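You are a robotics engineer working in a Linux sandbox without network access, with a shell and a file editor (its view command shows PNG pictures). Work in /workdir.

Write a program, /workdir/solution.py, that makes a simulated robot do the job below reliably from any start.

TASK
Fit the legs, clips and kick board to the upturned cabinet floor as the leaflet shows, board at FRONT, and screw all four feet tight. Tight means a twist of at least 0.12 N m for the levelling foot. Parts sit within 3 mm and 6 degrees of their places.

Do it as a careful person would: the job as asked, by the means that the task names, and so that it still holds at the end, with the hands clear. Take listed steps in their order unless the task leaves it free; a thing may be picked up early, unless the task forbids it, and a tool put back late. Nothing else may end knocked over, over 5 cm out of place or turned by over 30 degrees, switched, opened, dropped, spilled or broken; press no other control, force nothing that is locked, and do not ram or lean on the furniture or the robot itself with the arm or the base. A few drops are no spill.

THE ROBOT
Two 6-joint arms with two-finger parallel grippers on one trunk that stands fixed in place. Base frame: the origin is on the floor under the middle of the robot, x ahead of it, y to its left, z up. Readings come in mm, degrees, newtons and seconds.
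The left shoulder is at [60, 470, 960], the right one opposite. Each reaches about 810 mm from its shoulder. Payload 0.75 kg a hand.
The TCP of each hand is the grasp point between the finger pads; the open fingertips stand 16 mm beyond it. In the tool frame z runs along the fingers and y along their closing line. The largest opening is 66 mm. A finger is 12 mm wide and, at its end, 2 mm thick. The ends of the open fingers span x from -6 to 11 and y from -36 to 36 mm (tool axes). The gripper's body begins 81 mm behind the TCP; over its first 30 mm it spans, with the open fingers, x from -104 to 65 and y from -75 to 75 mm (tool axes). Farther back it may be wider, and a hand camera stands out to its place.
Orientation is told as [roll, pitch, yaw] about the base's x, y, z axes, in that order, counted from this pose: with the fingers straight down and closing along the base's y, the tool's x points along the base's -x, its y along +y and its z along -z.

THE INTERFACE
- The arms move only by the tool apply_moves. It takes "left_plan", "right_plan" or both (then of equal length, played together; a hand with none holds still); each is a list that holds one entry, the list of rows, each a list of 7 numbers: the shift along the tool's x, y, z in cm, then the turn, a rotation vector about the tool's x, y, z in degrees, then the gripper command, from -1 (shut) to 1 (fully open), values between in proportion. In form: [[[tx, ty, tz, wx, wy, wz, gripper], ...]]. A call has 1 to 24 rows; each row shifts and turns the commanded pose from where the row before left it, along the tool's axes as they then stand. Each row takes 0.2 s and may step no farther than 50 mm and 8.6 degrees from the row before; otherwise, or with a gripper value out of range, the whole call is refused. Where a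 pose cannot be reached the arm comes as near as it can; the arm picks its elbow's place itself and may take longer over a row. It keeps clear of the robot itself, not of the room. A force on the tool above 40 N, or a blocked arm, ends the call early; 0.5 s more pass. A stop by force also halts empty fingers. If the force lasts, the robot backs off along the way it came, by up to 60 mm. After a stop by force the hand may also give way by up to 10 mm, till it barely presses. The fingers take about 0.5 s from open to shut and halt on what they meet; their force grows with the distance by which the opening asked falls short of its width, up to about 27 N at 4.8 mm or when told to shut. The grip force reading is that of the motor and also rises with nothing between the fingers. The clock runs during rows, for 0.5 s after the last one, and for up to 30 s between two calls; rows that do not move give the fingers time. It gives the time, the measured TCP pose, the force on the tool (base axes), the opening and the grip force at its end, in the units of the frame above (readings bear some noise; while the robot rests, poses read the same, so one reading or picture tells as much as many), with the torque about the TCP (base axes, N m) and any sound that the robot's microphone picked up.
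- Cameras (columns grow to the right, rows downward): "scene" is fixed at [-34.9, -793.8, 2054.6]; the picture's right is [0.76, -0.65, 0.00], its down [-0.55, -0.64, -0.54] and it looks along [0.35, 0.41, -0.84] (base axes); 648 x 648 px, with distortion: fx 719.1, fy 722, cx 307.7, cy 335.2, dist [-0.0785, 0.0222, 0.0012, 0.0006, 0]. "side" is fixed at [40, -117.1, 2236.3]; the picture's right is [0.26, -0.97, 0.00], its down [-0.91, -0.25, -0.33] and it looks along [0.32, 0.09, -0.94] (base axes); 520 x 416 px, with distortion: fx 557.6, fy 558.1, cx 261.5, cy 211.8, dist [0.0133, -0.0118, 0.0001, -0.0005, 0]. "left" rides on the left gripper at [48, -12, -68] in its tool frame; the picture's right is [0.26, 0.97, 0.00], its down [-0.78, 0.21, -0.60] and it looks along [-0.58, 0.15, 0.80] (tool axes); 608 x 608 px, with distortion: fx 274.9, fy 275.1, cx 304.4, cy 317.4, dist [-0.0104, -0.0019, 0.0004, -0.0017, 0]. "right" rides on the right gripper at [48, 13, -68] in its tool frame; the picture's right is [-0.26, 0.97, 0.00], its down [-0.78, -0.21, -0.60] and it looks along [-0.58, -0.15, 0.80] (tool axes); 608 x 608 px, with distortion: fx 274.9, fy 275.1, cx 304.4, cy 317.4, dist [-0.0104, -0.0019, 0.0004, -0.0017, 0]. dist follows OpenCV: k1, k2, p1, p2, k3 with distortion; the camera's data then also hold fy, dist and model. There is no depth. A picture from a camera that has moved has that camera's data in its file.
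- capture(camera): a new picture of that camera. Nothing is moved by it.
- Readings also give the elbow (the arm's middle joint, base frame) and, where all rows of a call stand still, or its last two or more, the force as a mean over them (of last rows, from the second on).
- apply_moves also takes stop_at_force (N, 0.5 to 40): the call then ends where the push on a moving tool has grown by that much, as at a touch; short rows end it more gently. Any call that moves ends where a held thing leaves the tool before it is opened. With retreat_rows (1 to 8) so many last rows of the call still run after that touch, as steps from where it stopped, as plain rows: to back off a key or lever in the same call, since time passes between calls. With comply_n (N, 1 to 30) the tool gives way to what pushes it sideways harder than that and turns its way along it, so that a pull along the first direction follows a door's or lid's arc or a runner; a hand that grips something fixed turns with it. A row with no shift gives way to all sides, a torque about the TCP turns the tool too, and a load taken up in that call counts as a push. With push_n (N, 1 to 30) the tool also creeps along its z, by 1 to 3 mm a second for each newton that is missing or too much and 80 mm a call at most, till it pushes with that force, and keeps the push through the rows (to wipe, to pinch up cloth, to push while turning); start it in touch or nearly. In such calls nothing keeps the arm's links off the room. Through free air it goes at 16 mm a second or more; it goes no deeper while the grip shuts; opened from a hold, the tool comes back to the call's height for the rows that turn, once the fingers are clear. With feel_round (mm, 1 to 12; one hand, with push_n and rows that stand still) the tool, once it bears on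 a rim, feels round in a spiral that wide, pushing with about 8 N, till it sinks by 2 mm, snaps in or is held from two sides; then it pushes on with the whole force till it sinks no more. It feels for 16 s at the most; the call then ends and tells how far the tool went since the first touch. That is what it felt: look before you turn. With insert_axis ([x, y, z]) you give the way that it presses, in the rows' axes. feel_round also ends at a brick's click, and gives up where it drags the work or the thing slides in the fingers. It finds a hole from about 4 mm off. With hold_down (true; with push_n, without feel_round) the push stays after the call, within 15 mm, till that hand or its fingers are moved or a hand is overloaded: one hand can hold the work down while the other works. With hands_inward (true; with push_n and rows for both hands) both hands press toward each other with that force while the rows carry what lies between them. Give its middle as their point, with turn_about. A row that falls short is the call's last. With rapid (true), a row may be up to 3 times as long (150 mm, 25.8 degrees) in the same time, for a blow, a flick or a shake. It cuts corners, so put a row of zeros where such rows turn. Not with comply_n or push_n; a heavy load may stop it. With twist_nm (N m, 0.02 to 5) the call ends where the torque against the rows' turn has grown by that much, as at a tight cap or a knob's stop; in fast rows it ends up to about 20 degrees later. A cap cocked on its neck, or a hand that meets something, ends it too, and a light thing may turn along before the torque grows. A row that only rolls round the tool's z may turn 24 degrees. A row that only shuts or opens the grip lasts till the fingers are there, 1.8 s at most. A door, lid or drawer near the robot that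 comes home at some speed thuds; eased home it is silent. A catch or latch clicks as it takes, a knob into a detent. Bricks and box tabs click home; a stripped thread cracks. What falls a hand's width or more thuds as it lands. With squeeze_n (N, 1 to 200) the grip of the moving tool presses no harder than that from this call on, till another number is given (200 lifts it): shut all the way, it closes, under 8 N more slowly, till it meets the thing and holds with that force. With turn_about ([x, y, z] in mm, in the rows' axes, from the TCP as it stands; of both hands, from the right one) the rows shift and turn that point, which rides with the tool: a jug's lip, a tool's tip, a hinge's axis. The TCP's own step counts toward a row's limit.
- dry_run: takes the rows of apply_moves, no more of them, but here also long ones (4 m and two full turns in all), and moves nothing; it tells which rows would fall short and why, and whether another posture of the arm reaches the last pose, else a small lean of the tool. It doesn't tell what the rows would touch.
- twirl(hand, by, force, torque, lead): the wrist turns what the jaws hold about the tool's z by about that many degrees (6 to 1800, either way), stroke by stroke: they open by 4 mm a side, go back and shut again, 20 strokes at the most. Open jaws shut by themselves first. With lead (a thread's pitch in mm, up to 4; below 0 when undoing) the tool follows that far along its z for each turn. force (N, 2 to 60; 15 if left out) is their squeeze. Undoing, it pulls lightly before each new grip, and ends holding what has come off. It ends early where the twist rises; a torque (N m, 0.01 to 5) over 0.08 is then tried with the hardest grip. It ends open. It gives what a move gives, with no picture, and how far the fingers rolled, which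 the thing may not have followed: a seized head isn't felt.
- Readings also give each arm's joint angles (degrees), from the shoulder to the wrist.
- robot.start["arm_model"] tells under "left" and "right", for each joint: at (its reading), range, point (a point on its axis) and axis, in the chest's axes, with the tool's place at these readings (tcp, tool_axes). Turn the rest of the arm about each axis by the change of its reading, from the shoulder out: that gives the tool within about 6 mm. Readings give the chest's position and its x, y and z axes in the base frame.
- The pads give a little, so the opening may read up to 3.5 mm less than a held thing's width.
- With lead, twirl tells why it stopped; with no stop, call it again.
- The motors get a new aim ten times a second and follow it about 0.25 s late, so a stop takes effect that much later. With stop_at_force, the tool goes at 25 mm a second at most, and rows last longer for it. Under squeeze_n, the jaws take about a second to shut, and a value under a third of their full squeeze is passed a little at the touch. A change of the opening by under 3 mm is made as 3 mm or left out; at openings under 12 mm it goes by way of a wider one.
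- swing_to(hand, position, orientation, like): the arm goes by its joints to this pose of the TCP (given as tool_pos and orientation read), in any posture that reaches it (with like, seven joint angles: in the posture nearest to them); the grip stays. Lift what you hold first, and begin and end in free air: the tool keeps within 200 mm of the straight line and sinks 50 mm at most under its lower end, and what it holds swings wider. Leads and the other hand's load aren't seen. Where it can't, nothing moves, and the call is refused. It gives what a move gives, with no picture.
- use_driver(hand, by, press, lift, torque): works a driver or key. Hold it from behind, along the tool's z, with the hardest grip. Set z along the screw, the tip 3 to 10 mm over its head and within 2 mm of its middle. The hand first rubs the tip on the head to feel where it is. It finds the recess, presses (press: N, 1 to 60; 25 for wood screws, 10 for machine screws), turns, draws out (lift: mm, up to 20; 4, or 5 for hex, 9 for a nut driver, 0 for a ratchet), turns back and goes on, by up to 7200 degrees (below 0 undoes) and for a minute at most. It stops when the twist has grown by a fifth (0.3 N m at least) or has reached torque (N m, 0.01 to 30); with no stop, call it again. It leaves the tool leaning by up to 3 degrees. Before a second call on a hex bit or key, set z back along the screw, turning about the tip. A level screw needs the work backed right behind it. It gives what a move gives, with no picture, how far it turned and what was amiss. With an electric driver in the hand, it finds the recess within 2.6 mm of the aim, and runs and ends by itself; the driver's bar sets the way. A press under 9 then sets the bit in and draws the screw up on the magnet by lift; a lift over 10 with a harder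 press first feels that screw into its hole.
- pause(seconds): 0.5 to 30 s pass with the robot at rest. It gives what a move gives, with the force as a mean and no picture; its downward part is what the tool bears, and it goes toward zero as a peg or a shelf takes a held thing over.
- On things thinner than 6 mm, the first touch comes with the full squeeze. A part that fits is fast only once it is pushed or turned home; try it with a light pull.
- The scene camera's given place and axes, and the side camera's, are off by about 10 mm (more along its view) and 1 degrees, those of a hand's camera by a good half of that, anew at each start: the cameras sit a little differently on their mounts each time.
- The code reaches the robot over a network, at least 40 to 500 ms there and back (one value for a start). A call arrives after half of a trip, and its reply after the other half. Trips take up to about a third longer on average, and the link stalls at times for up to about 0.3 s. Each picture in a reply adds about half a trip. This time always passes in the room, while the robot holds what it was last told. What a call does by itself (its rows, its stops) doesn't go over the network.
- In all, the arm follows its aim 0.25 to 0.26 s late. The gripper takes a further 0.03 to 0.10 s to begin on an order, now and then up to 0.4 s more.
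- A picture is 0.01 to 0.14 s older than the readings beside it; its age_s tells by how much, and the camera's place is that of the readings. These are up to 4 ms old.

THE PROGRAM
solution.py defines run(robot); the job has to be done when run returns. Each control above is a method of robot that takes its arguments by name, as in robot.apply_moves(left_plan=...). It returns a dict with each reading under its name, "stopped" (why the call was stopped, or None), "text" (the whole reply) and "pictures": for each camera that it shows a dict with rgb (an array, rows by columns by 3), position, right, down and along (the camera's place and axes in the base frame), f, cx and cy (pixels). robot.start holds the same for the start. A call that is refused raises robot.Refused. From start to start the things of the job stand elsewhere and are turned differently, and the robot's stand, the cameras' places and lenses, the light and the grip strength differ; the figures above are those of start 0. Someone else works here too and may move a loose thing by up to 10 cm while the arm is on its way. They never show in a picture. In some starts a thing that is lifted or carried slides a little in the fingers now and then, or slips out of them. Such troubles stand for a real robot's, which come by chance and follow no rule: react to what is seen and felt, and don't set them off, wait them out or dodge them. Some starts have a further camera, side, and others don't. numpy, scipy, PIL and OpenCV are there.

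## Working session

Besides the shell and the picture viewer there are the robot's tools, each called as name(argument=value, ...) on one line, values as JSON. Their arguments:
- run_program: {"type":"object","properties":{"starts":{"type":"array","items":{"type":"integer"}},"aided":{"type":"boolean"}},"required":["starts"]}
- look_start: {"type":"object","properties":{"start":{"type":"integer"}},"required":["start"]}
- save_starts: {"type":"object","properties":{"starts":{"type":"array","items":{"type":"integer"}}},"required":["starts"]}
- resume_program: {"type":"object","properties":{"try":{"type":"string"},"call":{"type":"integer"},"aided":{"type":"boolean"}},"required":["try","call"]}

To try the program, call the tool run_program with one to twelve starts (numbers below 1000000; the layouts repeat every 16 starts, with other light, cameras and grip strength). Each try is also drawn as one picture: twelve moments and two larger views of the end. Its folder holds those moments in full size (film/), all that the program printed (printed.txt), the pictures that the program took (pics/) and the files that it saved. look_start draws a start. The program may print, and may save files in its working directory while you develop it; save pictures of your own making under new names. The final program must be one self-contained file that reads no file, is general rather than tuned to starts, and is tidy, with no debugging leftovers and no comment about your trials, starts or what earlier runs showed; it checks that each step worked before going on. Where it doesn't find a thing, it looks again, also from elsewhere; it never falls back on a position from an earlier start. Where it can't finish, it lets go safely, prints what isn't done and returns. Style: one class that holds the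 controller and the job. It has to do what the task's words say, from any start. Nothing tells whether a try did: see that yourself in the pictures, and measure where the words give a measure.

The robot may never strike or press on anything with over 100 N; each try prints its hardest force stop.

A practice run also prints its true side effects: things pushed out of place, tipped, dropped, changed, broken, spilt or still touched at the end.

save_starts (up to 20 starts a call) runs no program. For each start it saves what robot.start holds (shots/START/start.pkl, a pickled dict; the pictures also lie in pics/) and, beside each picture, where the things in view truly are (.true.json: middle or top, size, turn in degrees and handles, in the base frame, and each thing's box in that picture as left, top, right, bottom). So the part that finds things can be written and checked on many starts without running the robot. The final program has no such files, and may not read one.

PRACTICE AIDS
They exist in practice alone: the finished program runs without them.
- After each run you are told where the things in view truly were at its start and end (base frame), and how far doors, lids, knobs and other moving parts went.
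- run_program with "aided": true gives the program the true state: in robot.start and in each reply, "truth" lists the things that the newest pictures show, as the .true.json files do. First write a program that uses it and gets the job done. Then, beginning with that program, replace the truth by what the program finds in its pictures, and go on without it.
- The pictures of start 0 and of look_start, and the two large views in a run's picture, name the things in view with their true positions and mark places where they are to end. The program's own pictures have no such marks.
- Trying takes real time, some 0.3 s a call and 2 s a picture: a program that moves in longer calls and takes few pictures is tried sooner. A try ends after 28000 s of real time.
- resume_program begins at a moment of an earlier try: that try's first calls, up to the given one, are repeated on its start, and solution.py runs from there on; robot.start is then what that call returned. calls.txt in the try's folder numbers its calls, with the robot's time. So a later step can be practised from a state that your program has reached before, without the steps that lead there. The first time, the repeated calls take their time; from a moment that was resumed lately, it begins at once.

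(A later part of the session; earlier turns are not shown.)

```bash
cd /workdir; cat > summ.py <<'E'
import json,glob,pickle,os,sys
for s in range(16):
    st=pickle.load(open(f'shots/{s}/start.pkl','rb'))
    print('==',s,'L',st['left_tool_pos'],st['left_orientation'],'R',st['right_tool_pos'],st['right_orientation'],'chest',st['chest position'],[k for k in ('scene','side') if k in st['pictures']], st['pictures']['scene']['position'], st['pictures']['scene']['rgb'].shape)
    seen={}
    for f in glob.glob(f'shots/{s}/pics/*.true.json'):
        for t in json.load(open(f))['things']:
            seen[(t['name'],tuple(t['centre']))]=t
    for k in sorted(seen):
        t=seen[k]
        print('   ',t['name'],t['centre'],t['size'],t['yaw'],t['tilt'],t['foot_top_z'], {a:b for a,b in t.items() if a not in ('name','centre','size','yaw','tilt','foot_top_z','box')} or '')
E
python3 summ.py
```

```text
== 0 L [281.6, 70.5, 1088.8] [0.7, 0.4, 0.0] R [303.3, -739.7, 1023.0] [1.6, 1.5, 0.0] chest [0.0, -0.1, 960.2] ['scene', 'side'] [ -34.9 -793.8 2054.6] (648, 648, 3)
    board rest [501.0, 201.0, 763.0] [150.0, 64.0, 26.0] 165.0 0 [750.0, 776.0] 
    cabinet floor panel [559.0, -24.0, 769.0] [290.0, 260.0, 38.0] -92.0 0 [750.0, 788.0] 
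    cabinet leg [375.0, -182.0, 793.0] [44.0, 43.0, 86.0] -89.0 0 [750.0, 836.0] 
    cabinet leg [414.0, -253.0, 793.0] [44.0, 43.0, 86.0] -71.0 0 [750.0, 836.0] 
    cabinet leg [500.0, -291.0, 793.0] [44.0, 43.0, 86.0] -103.0 0 [750.0, 836.0] 
    cabinet leg [506.0, -218.0, 793.0] [44.0, 43.0, 86.0] -86.0 0 [750.0, 836.0] 
    kick board clip [498.0, 341.0, 757.0] [40.0, 63.0, 14.0] -118.0 0 [750.0, 764.0] 
    kick board clip [617.0, 315.0, 757.0] [40.0, 63.0, 14.0] -62.0 0 [750.0, 764.0] 
    levelling foot [588.0, -225.0, 768.0] [52.0, 51.0, 36.0] -110.0 0 [750.0, 786.0] 
    levelling foot [593.0, -304.0, 768.0] [52.0, 51.0, 36.0] -95.0 0 [750.0, 786.0] 
    levelling foot [694.0, -227.0, 768.0] [52.0, 51.0, 36.0] -84.0 0 [750.0, 786.0] 
    levelling foot [702.0, -318.0, 768.0] [52.0, 51.0, 36.0] -82.0 0 [750.0, 786.0] 
    oak kick board [499.0, 194.0, 804.0] [290.0, 30.0, 92.0] 165.0 0 [758.0, 850.0] 
== 1 L [327.9, 133.1, 1008.7] [0.6, 0.5, -0.1] R [343.6, -698.9, 1056.0] [1.4, 1.7, 0.0] chest [0.2, -0.1, 960.0] ['scene', 'side'] [ 203.2  415.9 1785.8] (648, 648, 3)
    board rest [520.0, 289.0, 763.0] [150.0, 64.0, 26.0] -179.0 0 [750.0, 776.0] 
    cabinet floor panel [577.0, 83.0, 769.0] [290.0, 260.0, 38.0] -91.0 0 [750.0, 788.0] 
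    cabinet leg [376.0, -183.0, 793.0] [44.0, 43.0, 86.0] -107.0 0 [750.0, 836.0] 
    cabinet leg [384.0, -78.0, 793.0] [44.0, 43.0, 86.0] -64.0 0 [750.0, 836.0] 
    cabinet leg [478.0, -217.0, 793.0] [44.0, 43.0, 86.0] -98.0 0 [750.0, 836.0] 
    cabinet leg [491.0, -125.0, 793.0] [44.0, 43.0, 86.0] -78.0 0 [750.0, 836.0] 
    kick board clip [427.0, 428.0, 757.0] [40.0, 63.0, 14.0] -63.0 0 [750.0, 764.0] 
    kick board clip [619.0, 372.0, 757.0] [40.0, 63.0, 14.0] -78.0 0 [750.0, 764.0] 
    levelling foot [575.0, -215.0, 768.0] [52.0, 51.0, 36.0] -91.0 0 [750.0, 786.0] 
    levelling foot [590.0, -122.0, 768.0] [52.0, 51.0, 36.0] -86.0 0 [750.0, 786.0] 
    levelling foot [674.0, -110.0, 768.0] [52.0, 51.0, 36.0] -85.0 0 [750.0, 786.0] 
    levelling foot [685.0, -197.0, 768.0] [52.0, 51.0, 36.0] -91.0 0 [750.0, 786.0] 
    oak kick board [520.0, 282.0, 804.0] [290.0, 30.0, 92.0] -179.0 0 [758.0, 850.0] 
== 2 L [277.8, 83.4, 1065.3] [0.6, 0.4, 0.0] R [350.4, -228.4, 1040.3] [-0.4, 0.5, 0.0] chest [0.1, -0.0, 960.0] ['scene', 'side'] [ 193.6  563.7 1537.2] (648, 648, 3)
    board rest [526.0, 227.0, 763.0] [150.0, 64.0, 26.0] 180.0 0 [750.0, 776.0] 
    cabinet floor panel [537.0, -7.0, 769.0] [290.0, 260.0, 38.0] -95.0 0 [750.0, 788.0] 
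    cabinet leg [406.0, -221.0, 793.0] [44.0, 43.0, 86.0] -78.0 0 [750.0, 836.0] 
    cabinet leg [425.0, -313.0, 793.0] [44.0, 43.0, 86.0] -106.0 0 [750.0, 836.0] 
    cabinet leg [488.0, -209.0, 793.0] [44.0, 43.0, 86.0] -80.0 0 [750.0, 836.0] 
    cabinet leg [497.0, -289.0, 793.0] [44.0, 43.0, 86.0] -104.0 0 [750.0, 836.0] 
    kick board clip [484.0, 350.0, 757.0] [40.0, 63.0, 14.0] -115.0 0 [750.0, 764.0] 
    kick board clip [585.0, 308.0, 757.0] [40.0, 63.0, 14.0] -94.0 0 [750.0, 764.0] 
    levelling foot [566.0, -221.0, 768.0] [52.0, 51.0, 36.0] -87.0 0 [750.0, 786.0] 
    levelling foot [587.0, -298.0, 768.0] [52.0, 51.0, 36.0] -98.0 0 [750.0, 786.0] 
    levelling foot [642.0, -215.0, 768.0] [52.0, 51.0, 36.0] -65.0 0 [750.0, 786.0] 
    levelling foot [671.0, -296.0, 768.0] [52.0, 51.0, 36.0] -85.0 0 [750.0, 786.0] 
    oak kick board [526.0, 220.0, 804.0] [290.0, 30.0, 92.0] 180.0 0 [758.0, 850.0] 
== 3 L [371.0, 192.4, 998.3] [0.4, 0.5, -0.1] R [331.5, -713.6, 1066.9] [1.4, 1.5, -0.1] chest [0.2, -0.0, 960.0] ['scene', 'side'] [  62.9  286.7 1787.7] (648, 648, 3)
    bearing ring [430.0, 475.0, 754.0] [50.0, 50.0, 8.0] -90.0 0 [750.0, 758.0] 
    bearing ring [430.0, 560.0, 754.0] [50.0, 50.0, 8.0] -90.0 0 [750.0, 758.0] 
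    board rest [493.0, 260.0, 763.0] [150.0, 64.0, 26.0] -173.0 0 [750.0, 776.0] 
    cabinet floor panel [567.0, 49.0, 769.0] [290.0, 260.0, 38.0] -88.0 0 [750.0, 788.0] 
    cabinet leg [380.0, -237.0, 793.0] [44.0, 43.0, 86.0] -83.0 0 [750.0, 836.0] 
    cabinet leg [386.0, -143.0, 793.0] [44.0, 43.0, 86.0] -56.0 0 [750.0, 836.0] 
    cabinet leg [465.0, -162.0, 793.0] [44.0, 43.0, 86.0] -108.0 0 [750.0, 836.0] 
    cabinet leg [476.0, -266.0, 793.0] [44.0, 43.0, 86.0] -87.0 0 [750.0, 836.0] 
    cartridge nut [520.0, 475.0, 759.0] [47.0, 47.0, 18.0] -90.0 0 [750.0, 768.0] 
    kick board clip [472.0, 397.0, 757.0] [40.0, 63.0, 14.0] -65.0 0 [750.0, 764.0] 
    kick board clip [603.0, 374.0, 757.0] [40.0, 63.0, 14.0] -91.0 0 [750.0, 764.0] 
    levelling foot [560.0, -162.0, 768.0] [52.0, 51.0, 36.0] -75.0 0 [750.0, 786.0] 
    levelling foot [565.0, -266.0, 768.0] [52.0, 51.0, 36.0] -81.0 0 [750.0, 786.0] 
    levelling foot [656.0, -176.0, 768.0] [52.0, 51.0, 36.0] -92.0 0 [750.0, 786.0] 
    levelling foot [700.0, -262.0, 768.0] [52.0, 51.0, 36.0] -77.0 0 [750.0, 786.0] 
    oak kick board [494.0, 253.0, 804.0] [290.0, 30.0, 92.0] -173.0 0 [758.0, 850.0] 
== 4 L [334.5, 117.0, 1028.4] [0.6, 0.4, 0.0] R [314.2, -163.5, 1051.9] [-0.3, 0.3, 0.1] chest [0.2, -0.1, 960.1] ['scene', 'side'] [ -38.1  797.  2210.8] (648, 648, 3)
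    bearing ring [430.0, 425.0, 754.0] [50.0, 50.0, 8.0] -90.0 0 [750.0, 758.0] 
    board rest [530.0, 205.0, 763.0] [150.0, 64.0, 26.0] 179.0 0 [750.0, 776.0] 
    cabinet floor panel [524.0, -3.0, 769.0] [290.0, 260.0, 38.0] -89.0 0 [750.0, 788.0] 
    cabinet leg [416.0, -301.0, 793.0] [44.0, 43.0, 86.0] -87.0 0 [750.0, 836.0] 
    cabinet leg [420.0, -215.0, 793.0] [44.0, 43.0, 86.0] -92.0 0 [750.0, 836.0] 
    cabinet leg [505.0, -294.0, 793.0] [44.0, 43.0, 86.0] -88.0 0 [750.0, 836.0] 
    cabinet leg [511.0, -216.0, 793.0] [44.0, 43.0, 86.0] -95.0 0 [750.0, 836.0] 
    cartridge nut [520.0, 425.0, 759.0] [47.0, 47.0, 18.0] -90.0 0 [750.0, 768.0] 
    kick board clip [409.0, 321.0, 757.0] [40.0, 63.0, 14.0] -89.0 0 [750.0, 764.0] 
    kick board clip [612.0, 326.0, 757.0] [40.0, 63.0, 14.0] -95.0 0 [750.0, 764.0] 
    levelling foot [580.0, -309.0, 768.0] [52.0, 51.0, 36.0] -82.0 0 [750.0, 786.0] 
    levelling foot [581.0, -219.0, 768.0] [52.0, 51.0, 36.0] -82.0 0 [750.0, 786.0] 
    levelling foot [690.0, -294.0, 768.0] [52.0, 51.0, 36.0] -113.0 0 [750.0, 786.0] 
    levelling foot [747.0, -203.0, 768.0] [52.0, 51.0, 36.0] -81.0 0 [750.0, 786.0] 
    oak kick board [529.0, 199.0, 804.0] [290.0, 30.0, 92.0] 179.0 0 [758.0, 850.0] 
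== 5 L [274.1, 94.8, 1068.6] [0.6, 0.3, 0.0] R [327.7, -713.6, 989.7] [1.4, 1.5, 0.0] chest [-0.0, 0.3, 959.9] ['scene', 'side'] [ 244.2  717.4 1444.4] (648, 648, 3)
    cabinet floor panel [540.0, 33.0, 769.0] [290.0, 260.0, 38.0] -85.0 0 [750.0, 788.0] 
    cabinet leg [384.0, -166.0, 793.0] [44.0, 43.0, 86.0] -113.0 0 [750.0, 836.0] 
    cabinet leg [396.0, -256.0, 793.0] [44.0, 43.0, 86.0] -75.0 0 [750.0, 836.0] 
    cabinet leg [467.0, -170.0, 793.0] [44.0, 43.0, 86.0] -87.0 0 [750.0, 836.0] 
    cabinet leg [469.0, -263.0, 793.0] [44.0, 43.0, 86.0] -98.0 0 [750.0, 836.0] 
    kick board clip [471.0, 380.0, 757.0] [40.0, 63.0, 14.0] -117.0 0 [750.0, 764.0] 
    kick board clip [613.0, 385.0, 757.0] [40.0, 63.0, 14.0] -114.0 0 [750.0, 764.0] 
    levelling foot [542.0, -254.0, 768.0] [52.0, 51.0, 36.0] -88.0 0 [750.0, 786.0] 
    levelling foot [597.0, -181.0, 768.0] [52.0, 51.0, 36.0] -87.0 0 [750.0, 786.0] 
    levelling foot [617.0, -253.0, 768.0] [52.0, 51.0, 36.0] -99.0 0 [750.0, 786.0] 
    levelling foot [674.0, -170.0, 768.0] [52.0, 51.0, 36.0] -105.0 0 [750.0, 786.0] 
    oak kick board [557.0, 268.0, 804.0] [290.0, 30.0, 92.0] -179.0 0 [758.0, 850.0] 
== 6 L [340.7, 95.4, 988.7] [0.5, 0.5, 0.0] R [348.4, -231.9, 1059.2] [-0.4, 0.5, 0.0] chest [-0.1, 0.1, 959.9] ['scene', 'side'] [  25.7  890.  2227.4] (648, 648, 3)
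    bearing ring [430.0, 425.0, 754.0] [50.0, 50.0, 8.0] -90.0 0 [750.0, 758.0] 
    board rest [495.0, 197.0, 763.0] [150.0, 64.0, 26.0] -177.0 0 [750.0, 776.0] 
    cabinet floor panel [534.0, -12.0, 769.0] [290.0, 260.0, 38.0] -85.0 0 [750.0, 788.0] 
    cabinet leg [425.0, -311.0, 793.0] [44.0, 43.0, 86.0] -90.0 0 [750.0, 836.0] 
    cabinet leg [430.0, -206.0, 793.0] [44.0, 43.0, 86.0] -95.0 0 [750.0, 836.0] 
    cabinet leg [492.0, -224.0, 793.0] [44.0, 43.0, 86.0] -89.0 0 [750.0, 836.0] 
    cabinet leg [495.0, -317.0, 793.0] [44.0, 43.0, 86.0] -111.0 0 [750.0, 836.0] 
    cartridge nut [520.0, 425.0, 759.0] [47.0, 47.0, 18.0] -90.0 0 [750.0, 768.0] 
    kick board clip [436.0, 316.0, 757.0] [40.0, 63.0, 14.0] -117.0 0 [750.0, 764.0] 
    kick board clip [539.0, 319.0, 757.0] [40.0, 63.0, 14.0] -56.0 0 [750.0, 764.0] 
    levelling foot [562.0, -210.0, 768.0] [52.0, 51.0, 36.0] -88.0 0 [750.0, 786.0] 
    levelling foot [582.0, -307.0, 768.0] [52.0, 51.0, 36.0] -121.0 0 [750.0, 786.0] 
    levelling foot [639.0, -219.0, 768.0] [52.0, 51.0, 36.0] -87.0 0 [750.0, 786.0] 
    levelling foot [696.0, -324.0, 768.0] [52.0, 51.0, 36.0] -92.0 0 [750.0, 786.0] 
    oak kick board [495.0, 191.0, 804.0] [290.0, 30.0, 92.0] -177.0 0 [758.0, 850.0] 
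== 7 L [278.2, 82.8, 1055.0] [0.5, 0.3, 0.0] R [364.2, -205.5, 1029.6] [-0.4, 0.5, 0.1] chest [0.1, -0.1, 960.0] ['scene', 'side'] [ 159.9  917.4 1652.5] (648, 648, 3)
    board rest [527.0, 208.0, 763.0] [150.0, 64.0, 26.0] 175.0 0 [750.0, 776.0] 
    cabinet floor panel [560.0, -7.0, 769.0] [290.0, 260.0, 38.0] -82.0 0 [750.0, 788.0] 
    cabinet leg [412.0, -215.0, 793.0] [44.0, 43.0, 86.0] -96.0 0 [750.0, 836.0] 
    cabinet leg [414.0, -285.0, 793.0] [44.0, 43.0, 86.0] -103.0 0 [750.0, 836.0] 
    cabinet leg [491.0, -208.0, 793.0] [44.0, 43.0, 86.0] -96.0 0 [750.0, 836.0] 
    cabinet leg [502.0, -300.0, 793.0] [44.0, 43.0, 86.0] -82.0 0 [750.0, 836.0] 
    kick board clip [464.0, 299.0, 757.0] [40.0, 63.0, 14.0] -75.0 0 [750.0, 764.0] 
    kick board clip [559.0, 317.0, 757.0] [40.0, 63.0, 14.0] -119.0 0 [750.0, 764.0] 
    levelling foot [589.0, -306.0, 768.0] [52.0, 51.0, 36.0] -92.0 0 [750.0, 786.0] 
    levelling foot [596.0, -220.0, 768.0] [52.0, 51.0, 36.0] -85.0 0 [750.0, 786.0] 
    levelling foot [689.0, -296.0, 768.0] [52.0, 51.0, 36.0] -92.0 0 [750.0, 786.0] 
    levelling foot [692.0, -226.0, 768.0] [52.0, 51.0, 36.0] -92.0 0 [750.0, 786.0] 
    oak kick board [526.0, 201.0, 804.0] [290.0, 30.0, 92.0] 175.0 0 [758.0, 850.0] 
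== 8 L [336.9, 108.4, 995.9] [0.6, 0.5, -0.1] R [308.7, -733.0, 978.5] [1.4, 1.4, 0.0] chest [0.0, 0.2, 960.0] ['scene', 'side'] [ -79.2  711.2 2335.6] (648, 648, 3)
    bearing ring [430.0, 425.0, 754.0] [50.0, 50.0, 8.0] -90.0 0 [750.0, 758.0] 
    board rest [516.0, 216.0, 763.0] [150.0, 64.0, 26.0] 177.0 0 [750.0, 776.0] 
    cabinet floor panel [559.0, 4.0, 769.0] [290.0, 260.0, 38.0] -94.0 0 [750.0, 788.0] 
    cabinet leg [405.0, -283.0, 793.0] [44.0, 43.0, 86.0] -88.0 0 [750.0, 836.0] 
    cabinet leg [429.0, -200.0, 793.0] [44.0, 43.0, 86.0] -93.0 0 [750.0, 836.0] 
    cabinet leg [500.0, -320.0, 793.0] [44.0, 43.0, 86.0] -94.0 0 [750.0, 836.0] 
    cabinet leg [500.0, -217.0, 793.0] [44.0, 43.0, 86.0] -83.0 0 [750.0, 836.0] 
    cartridge nut [520.0, 425.0, 759.0] [47.0, 47.0, 18.0] -90.0 0 [750.0, 768.0] 
    kick board clip [415.0, 302.0, 757.0] [40.0, 63.0, 14.0] -76.0 0 [750.0, 764.0] 
    kick board clip [572.0, 323.0, 757.0] [40.0, 63.0, 14.0] -120.0 0 [750.0, 764.0] 
    levelling foot [591.0, -297.0, 768.0] [52.0, 51.0, 36.0] -97.0 0 [750.0, 786.0] 
    levelling foot [591.0, -204.0, 768.0] [52.0, 51.0, 36.0] -101.0 0 [750.0, 786.0] 
    levelling foot [665.0, -215.0, 768.0] [52.0, 51.0, 36.0] -90.0 0 [750.0, 786.0] 
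    levelling foot [775.0, -283.0, 768.0] [52.0, 51.0, 36.0] -117.0 0 [750.0, 786.0] 
    oak kick board [516.0, 209.0, 804.0] [290.0, 30.0, 92.0] 177.0 0 [758.0, 850.0] 
== 9 L [332.8, 122.2, 1056.2] [0.6, 0.4, 0.0] R [316.4, -159.1, 1032.5] [-0.5, 0.4, 0.1] chest [-0.0, 0.0, 959.9] ['scene', 'side'] [1058.5  266.3 1523.1] (648, 648, 3)
    bearing ring [430.0, 425.0, 754.0] [50.0, 50.0, 8.0] -90.0 0 [750.0, 758.0] 
    board rest [509.0, 220.0, 763.0] [150.0, 64.0, 26.0] 178.0 0 [750.0, 776.0] 
    cabinet floor panel [564.0, -10.0, 769.0] [290.0, 260.0, 38.0] -82.0 0 [750.0, 788.0] 
    cabinet leg [370.0, -196.0, 793.0] [44.0, 43.0, 86.0] -85.0 0 [750.0, 836.0] 
    cabinet leg [374.0, -103.0, 793.0] [44.0, 43.0, 86.0] -80.0 0 [750.0, 836.0] 
    cabinet leg [450.0, -316.0, 793.0] [44.0, 43.0, 86.0] -81.0 0 [750.0, 836.0] 
    cabinet leg [466.0, -225.0, 793.0] [44.0, 43.0, 86.0] -97.0 0 [750.0, 836.0] 
    kick board clip [501.0, 294.0, 757.0] [40.0, 63.0, 14.0] -89.0 0 [750.0, 764.0] 
    kick board clip [633.0, 309.0, 757.0] [40.0, 63.0, 14.0] -99.0 0 [750.0, 764.0] 
    levelling foot [553.0, -218.0, 768.0] [52.0, 51.0, 36.0] -96.0 0 [750.0, 786.0] 
    levelling foot [589.0, -290.0, 768.0] [52.0, 51.0, 36.0] -90.0 0 [750.0, 786.0] 
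    levelling foot [648.0, -221.0, 768.0] [52.0, 51.0, 36.0] -89.0 0 [750.0, 786.0] 
    levelling foot [675.0, -316.0, 768.0] [52.0, 51.0, 36.0] -72.0 0 [750.0, 786.0] 
    oak kick board [509.0, 213.0, 804.0] [290.0, 30.0, 92.0] 178.0 0 [758.0, 850.0] 
== 10 L [328.4, 133.0, 1050.3] [0.5, 0.4, 0.0] R [260.8, -126.6, 1088.2] [-0.6, 0.4, 0.1] chest [0.2, 0.2, 960.1] ['scene', 'side'] [  24.4 -815.6 2204.4] (648, 648, 3)
    board rest [497.0, 257.0, 763.0] [150.0, 64.0, 26.0] -179.0 0 [750.0, 776.0] 
    cabinet floor panel [538.0, 47.0, 769.0] [290.0, 260.0, 38.0] -87.0 0 [750.0, 788.0] 
    cabinet leg [372.0, -175.0, 793.0] [44.0, 43.0, 86.0] -85.0 0 [750.0, 836.0] 
    cabinet leg [420.0, -250.0, 793.0] [44.0, 43.0, 86.0] -95.0 0 [750.0, 836.0] 
    cabinet leg [435.0, -176.0, 793.0] [44.0, 43.0, 86.0] -89.0 0 [750.0, 836.0] 
    cabinet leg [513.0, -153.0, 793.0] [44.0, 43.0, 86.0] -84.0 0 [750.0, 836.0] 
    kick board clip [388.0, 358.0, 757.0] [40.0, 63.0, 14.0] -82.0 0 [750.0, 764.0] 
    kick board clip [514.0, 345.0, 757.0] [40.0, 63.0, 14.0] -77.0 0 [750.0, 764.0] 
    levelling foot [580.0, -149.0, 768.0] [52.0, 51.0, 36.0] -86.0 0 [750.0, 786.0] 
    levelling foot [584.0, -264.0, 768.0] [52.0, 51.0, 36.0] -102.0 0 [750.0, 786.0] 
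    levelling foot [663.0, -235.0, 768.0] [52.0, 51.0, 36.0] -96.0 0 [750.0, 786.0] 
    levelling foot [710.0, -157.0, 768.0] [52.0, 51.0, 36.0] -83.0 0 [750.0, 786.0] 
    oak kick board [497.0, 251.0, 804.0] [290.0, 30.0, 92.0] -179.0 0 [758.0, 850.0] 
== 11 L [344.1, 83.9, 984.1] [0.6, 0.5, 0.0] R [421.4, -262.4, 992.8] [-0.4, 0.6, 0.1] chest [0.1, 0.1, 959.9] ['scene', 'side'] [ -39.1 -696.3 1800.5] (648, 648, 3)
    bearing ring [430.0, 425.0, 754.0] [50.0, 50.0, 8.0] -90.0 0 [750.0, 758.0] 
    board rest [565.0, 214.0, 763.0] [150.0, 64.0, 26.0] -174.0 0 [750.0, 776.0] 
    cabinet floor panel [520.0, -9.0, 769.0] [290.0, 260.0, 38.0] -87.0 0 [750.0, 788.0] 
    cabinet leg [407.0, -224.0, 793.0] [44.0, 43.0, 86.0] -86.0 0 [750.0, 836.0] 
    cabinet leg [417.0, -328.0, 793.0] [44.0, 43.0, 86.0] -92.0 0 [750.0, 836.0] 
    cabinet leg [479.0, -208.0, 793.0] [44.0, 43.0, 86.0] -94.0 0 [750.0, 836.0] 
    cabinet leg [508.0, -304.0, 793.0] [44.0, 43.0, 86.0] -107.0 0 [750.0, 836.0] 
    cartridge nut [520.0, 425.0, 759.0] [47.0, 47.0, 18.0] -90.0 0 [750.0, 768.0] 
    kick board clip [419.0, 286.0, 757.0] [40.0, 63.0, 14.0] -97.0 0 [750.0, 764.0] 
    kick board clip [560.0, 321.0, 757.0] [40.0, 63.0, 14.0] -59.0 0 [750.0, 764.0] 
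    levelling foot [574.0, -209.0, 768.0] [52.0, 51.0, 36.0] -88.0 0 [750.0, 786.0] 
    levelling foot [578.0, -320.0, 768.0] [52.0, 51.0, 36.0] -89.0 0 [750.0, 786.0] 
    levelling foot [695.0, -209.0, 768.0] [52.0, 51.0, 36.0] -83.0 0 [750.0, 786.0] 
    levelling foot [722.0, -295.0, 768.0] [52.0, 51.0, 36.0] -61.0 0 [750.0, 786.0] 
    oak kick board [565.0, 208.0, 804.0] [290.0, 30.0, 92.0] -174.0 0 [758.0, 850.0] 
== 12 L [343.0, 86.1, 1034.2] [0.5, 0.5, -0.1] R [301.5, -186.3, 1085.0] [-0.4, 0.3, 0.1] chest [-0.1, 0.1, 960.0] ['scene', 'side'] [ 376.1  745.9 1370.7] (648, 648, 3)
    bearing ring [430.0, 425.0, 754.0] [50.0, 50.0, 8.0] -90.0 0 [750.0, 758.0] 
    board rest [528.0, 203.0, 763.0] [150.0, 64.0, 26.0] 177.0 0 [750.0, 776.0] 
    cabinet floor panel [537.0, -12.0, 769.0] [290.0, 260.0, 38.0] -96.0 0 [750.0, 788.0] 
    cabinet leg [393.0, -227.0, 793.0] [44.0, 43.0, 86.0] -88.0 0 [750.0, 836.0] 
    cabinet leg [410.0, -300.0, 793.0] [44.0, 43.0, 86.0] -107.0 0 [750.0, 836.0] 
    cabinet leg [488.0, -299.0, 793.0] [44.0, 43.0, 86.0] -106.0 0 [750.0, 836.0] 
    cabinet leg [507.0, -220.0, 793.0] [44.0, 43.0, 86.0] -93.0 0 [750.0, 836.0] 
    kick board clip [444.0, 298.0, 757.0] [40.0, 63.0, 14.0] -76.0 0 [750.0, 764.0] 
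    kick board clip [629.0, 334.0, 757.0] [40.0, 63.0, 14.0] -118.0 0 [750.0, 764.0] 
    levelling foot [593.0, -322.0, 768.0] [52.0, 51.0, 36.0] -92.0 0 [750.0, 786.0] 
    levelling foot [597.0, -223.0, 768.0] [52.0, 51.0, 36.0] -89.0 0 [750.0, 786.0] 
    levelling foot [668.0, -313.0, 768.0] [52.0, 51.0, 36.0] -111.0 0 [750.0, 786.0] 
    levelling foot [671.0, -217.0, 768.0] [52.0, 51.0, 36.0] -85.0 0 [750.0, 786.0] 
    oak kick board [528.0, 196.0, 804.0] [290.0, 30.0, 92.0] 177.0 0 [758.0, 850.0] 
== 13 L [324.0, 141.7, 994.6] [0.4, 0.5, -0.1] R [378.0, -178.1, 990.9] [-0.6, 0.6, 0.1] chest [-0.2, -0.1, 959.9] ['scene', 'side'] [ 307.   483.9 1622.5] (648, 648, 3)
    bearing ring [430.0, 425.0, 754.0] [50.0, 50.0, 8.0] -90.0 0 [750.0, 758.0] 
    bearing ring [430.0, 510.0, 754.0] [50.0, 50.0, 8.0] -90.0 0 [750.0, 758.0] 
    board rest [571.0, 224.0, 763.0] [150.0, 64.0, 26.0] -178.0 0 [750.0, 776.0] 
    cabinet floor panel [514.0, -11.0, 769.0] [290.0, 260.0, 38.0] -93.0 0 [750.0, 788.0] 
    cabinet leg [414.0, -215.0, 793.0] [44.0, 43.0, 86.0] -61.0 0 [750.0, 836.0] 
    cabinet leg [415.0, -318.0, 793.0] [44.0, 43.0, 86.0] -85.0 0 [750.0, 836.0] 
    cabinet leg [499.0, -329.0, 793.0] [44.0, 43.0, 86.0] -85.0 0 [750.0, 836.0] 
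    cabinet leg [511.0, -211.0, 793.0] [44.0, 43.0, 86.0] -85.0 0 [750.0, 836.0] 
    cartridge nut [520.0, 425.0, 759.0] [47.0, 47.0, 18.0] -90.0 0 [750.0, 768.0] 
    kick board clip [449.0, 323.0, 757.0] [40.0, 63.0, 14.0] -68.0 0 [750.0, 764.0] 
    kick board clip [605.0, 306.0, 757.0] [40.0, 63.0, 14.0] -107.0 0 [750.0, 764.0] 
    levelling foot [582.0, -219.0, 768.0] [52.0, 51.0, 36.0] -92.0 0 [750.0, 786.0] 
    levelling foot [587.0, -295.0, 768.0] [52.0, 51.0, 36.0] -99.0 0 [750.0, 786.0] 
    levelling foot [669.0, -221.0, 768.0] [52.0, 51.0, 36.0] -89.0 0 [750.0, 786.0] 
    levelling foot [744.0, -282.0, 768.0] [52.0, 51.0, 36.0] -70.0 0 [750.0, 786.0] 
    oak kick board [571.0, 218.0, 804.0] [290.0, 30.0, 92.0] -178.0 0 [758.0, 850.0] 
== 14 L [343.3, 87.0, 1007.0] [0.6, 0.4, 0.0] R [283.8, -757.4, 1052.2] [1.6, 1.3, 0.0] chest [0.0, -0.1, 960.0] ['scene', 'side'] [  27.8  509.2 1995.4] (648, 648, 3)
    bearing ring [480.0, 375.0, 754.0] [50.0, 50.0, 8.0] -90.0 0 [750.0, 758.0] 
    board rest [574.0, 159.0, 763.0] [150.0, 64.0, 26.0] 167.0 0 [750.0, 776.0] 
    cabinet floor panel [591.0, -64.0, 769.0] [290.0, 260.0, 38.0] -86.0 0 [750.0, 788.0] 
    cabinet leg [426.0, -331.0, 793.0] [44.0, 43.0, 86.0] -99.0 0 [750.0, 836.0] 
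    cabinet leg [445.0, -265.0, 793.0] [44.0, 43.0, 86.0] -84.0 0 [750.0, 836.0] 
    cabinet leg [503.0, -340.0, 793.0] [44.0, 43.0, 86.0] -107.0 0 [750.0, 836.0] 
    cabinet leg [550.0, -268.0, 793.0] [44.0, 43.0, 86.0] -89.0 0 [750.0, 836.0] 
    cartridge nut [570.0, 375.0, 759.0] [47.0, 47.0, 18.0] -90.0 0 [750.0, 768.0] 
    kick board clip [488.0, 273.0, 757.0] [40.0, 63.0, 14.0] -78.0 0 [750.0, 764.0] 
    kick board clip [590.0, 287.0, 757.0] [40.0, 63.0, 14.0] -87.0 0 [750.0, 764.0] 
    levelling foot [637.0, -375.0, 768.0] [52.0, 51.0, 36.0] -90.0 0 [750.0, 786.0] 
    levelling foot [639.0, -276.0, 768.0] [52.0, 51.0, 36.0] -99.0 0 [750.0, 786.0] 
    levelling foot [726.0, -347.0, 768.0] [52.0, 51.0, 36.0] -73.0 0 [750.0, 786.0] 
    levelling foot [734.0, -265.0, 768.0] [52.0, 51.0, 36.0] -80.0 0 [750.0, 786.0] 
    oak kick board [572.0, 153.0, 804.0] [290.0, 30.0, 92.0] 167.0 0 [758.0, 850.0] 
== 15 L [330.0, 128.3, 1012.1] [0.5, 0.4, -0.1] R [308.0, -737.3, 1059.9] [1.5, 1.3, 0.0] chest [0.0, 0.0, 959.9] ['scene', 'side'] [  14.3 -917.5 1998.7] (648, 648, 3)
    bearing ring [430.0, 425.0, 754.0] [50.0, 50.0, 8.0] -90.0 0 [750.0, 758.0] 
    board rest [503.0, 212.0, 763.0] [150.0, 64.0, 26.0] 175.0 0 [750.0, 776.0] 
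    cabinet floor panel [494.0, -3.0, 769.0] [290.0, 260.0, 38.0] -84.0 0 [750.0, 788.0] 
    cabinet leg [377.0, -204.0, 793.0] [44.0, 43.0, 86.0] -96.0 0 [750.0, 836.0] 
    cabinet leg [420.0, -282.0, 793.0] [44.0, 43.0, 86.0] -125.0 0 [750.0, 836.0] 
    cabinet leg [501.0, -299.0, 793.0] [44.0, 43.0, 86.0] -110.0 0 [750.0, 836.0] 
    cabinet leg [506.0, -210.0, 793.0] [44.0, 43.0, 86.0] -85.0 0 [750.0, 836.0] 
    cartridge nut [520.0, 425.0, 759.0] [47.0, 47.0, 18.0] -90.0 0 [750.0, 768.0] 
    kick board clip [427.0, 314.0, 757.0] [40.0, 63.0, 14.0] -96.0 0 [750.0, 764.0] 
    kick board clip [554.0, 322.0, 757.0] [40.0, 63.0, 14.0] -108.0 0 [750.0, 764.0] 
    levelling foot [586.0, -303.0, 768.0] [52.0, 51.0, 36.0] -91.0 0 [750.0, 786.0] 
    levelling foot [591.0, -228.0, 768.0] [52.0, 51.0, 36.0] -82.0 0 [750.0, 786.0] 
    levelling foot [674.0, -229.0, 768.0] [52.0, 51.0, 36.0] -89.0 0 [750.0, 786.0] 
    levelling foot [754.0, -303.0, 768.0] [52.0, 51.0, 36.0] -81.0 0 [750.0, 786.0] 
    oak kick board [502.0, 205.0, 804.0] [290.0, 30.0, 92.0] 175.0 0 [758.0, 850.0] 
```

```bash
cd /workdir; mkdir -p v; python3 -c "
import pickle,cv2,numpy as np
for g in range(4):
    ims=[]
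    for s in range(4*g,4*g+4):
        st=pickle.load(open(f'shots/{s}/start.pkl','rb'))
        im=st['pictures']['scene']['rgb'][:,:,::-1].copy()
        cv2.putText(im,str(s),(10,30),0,1,(0,255,255),2)
        ims.append(cv2.resize(im,(648,648)))
    cv2.imwrite(f'v/sc{g}.png',np.vstack([np.hstack(ims[:2]),np.hstack(ims[2:])]))
"
```

```text
(no output)
```

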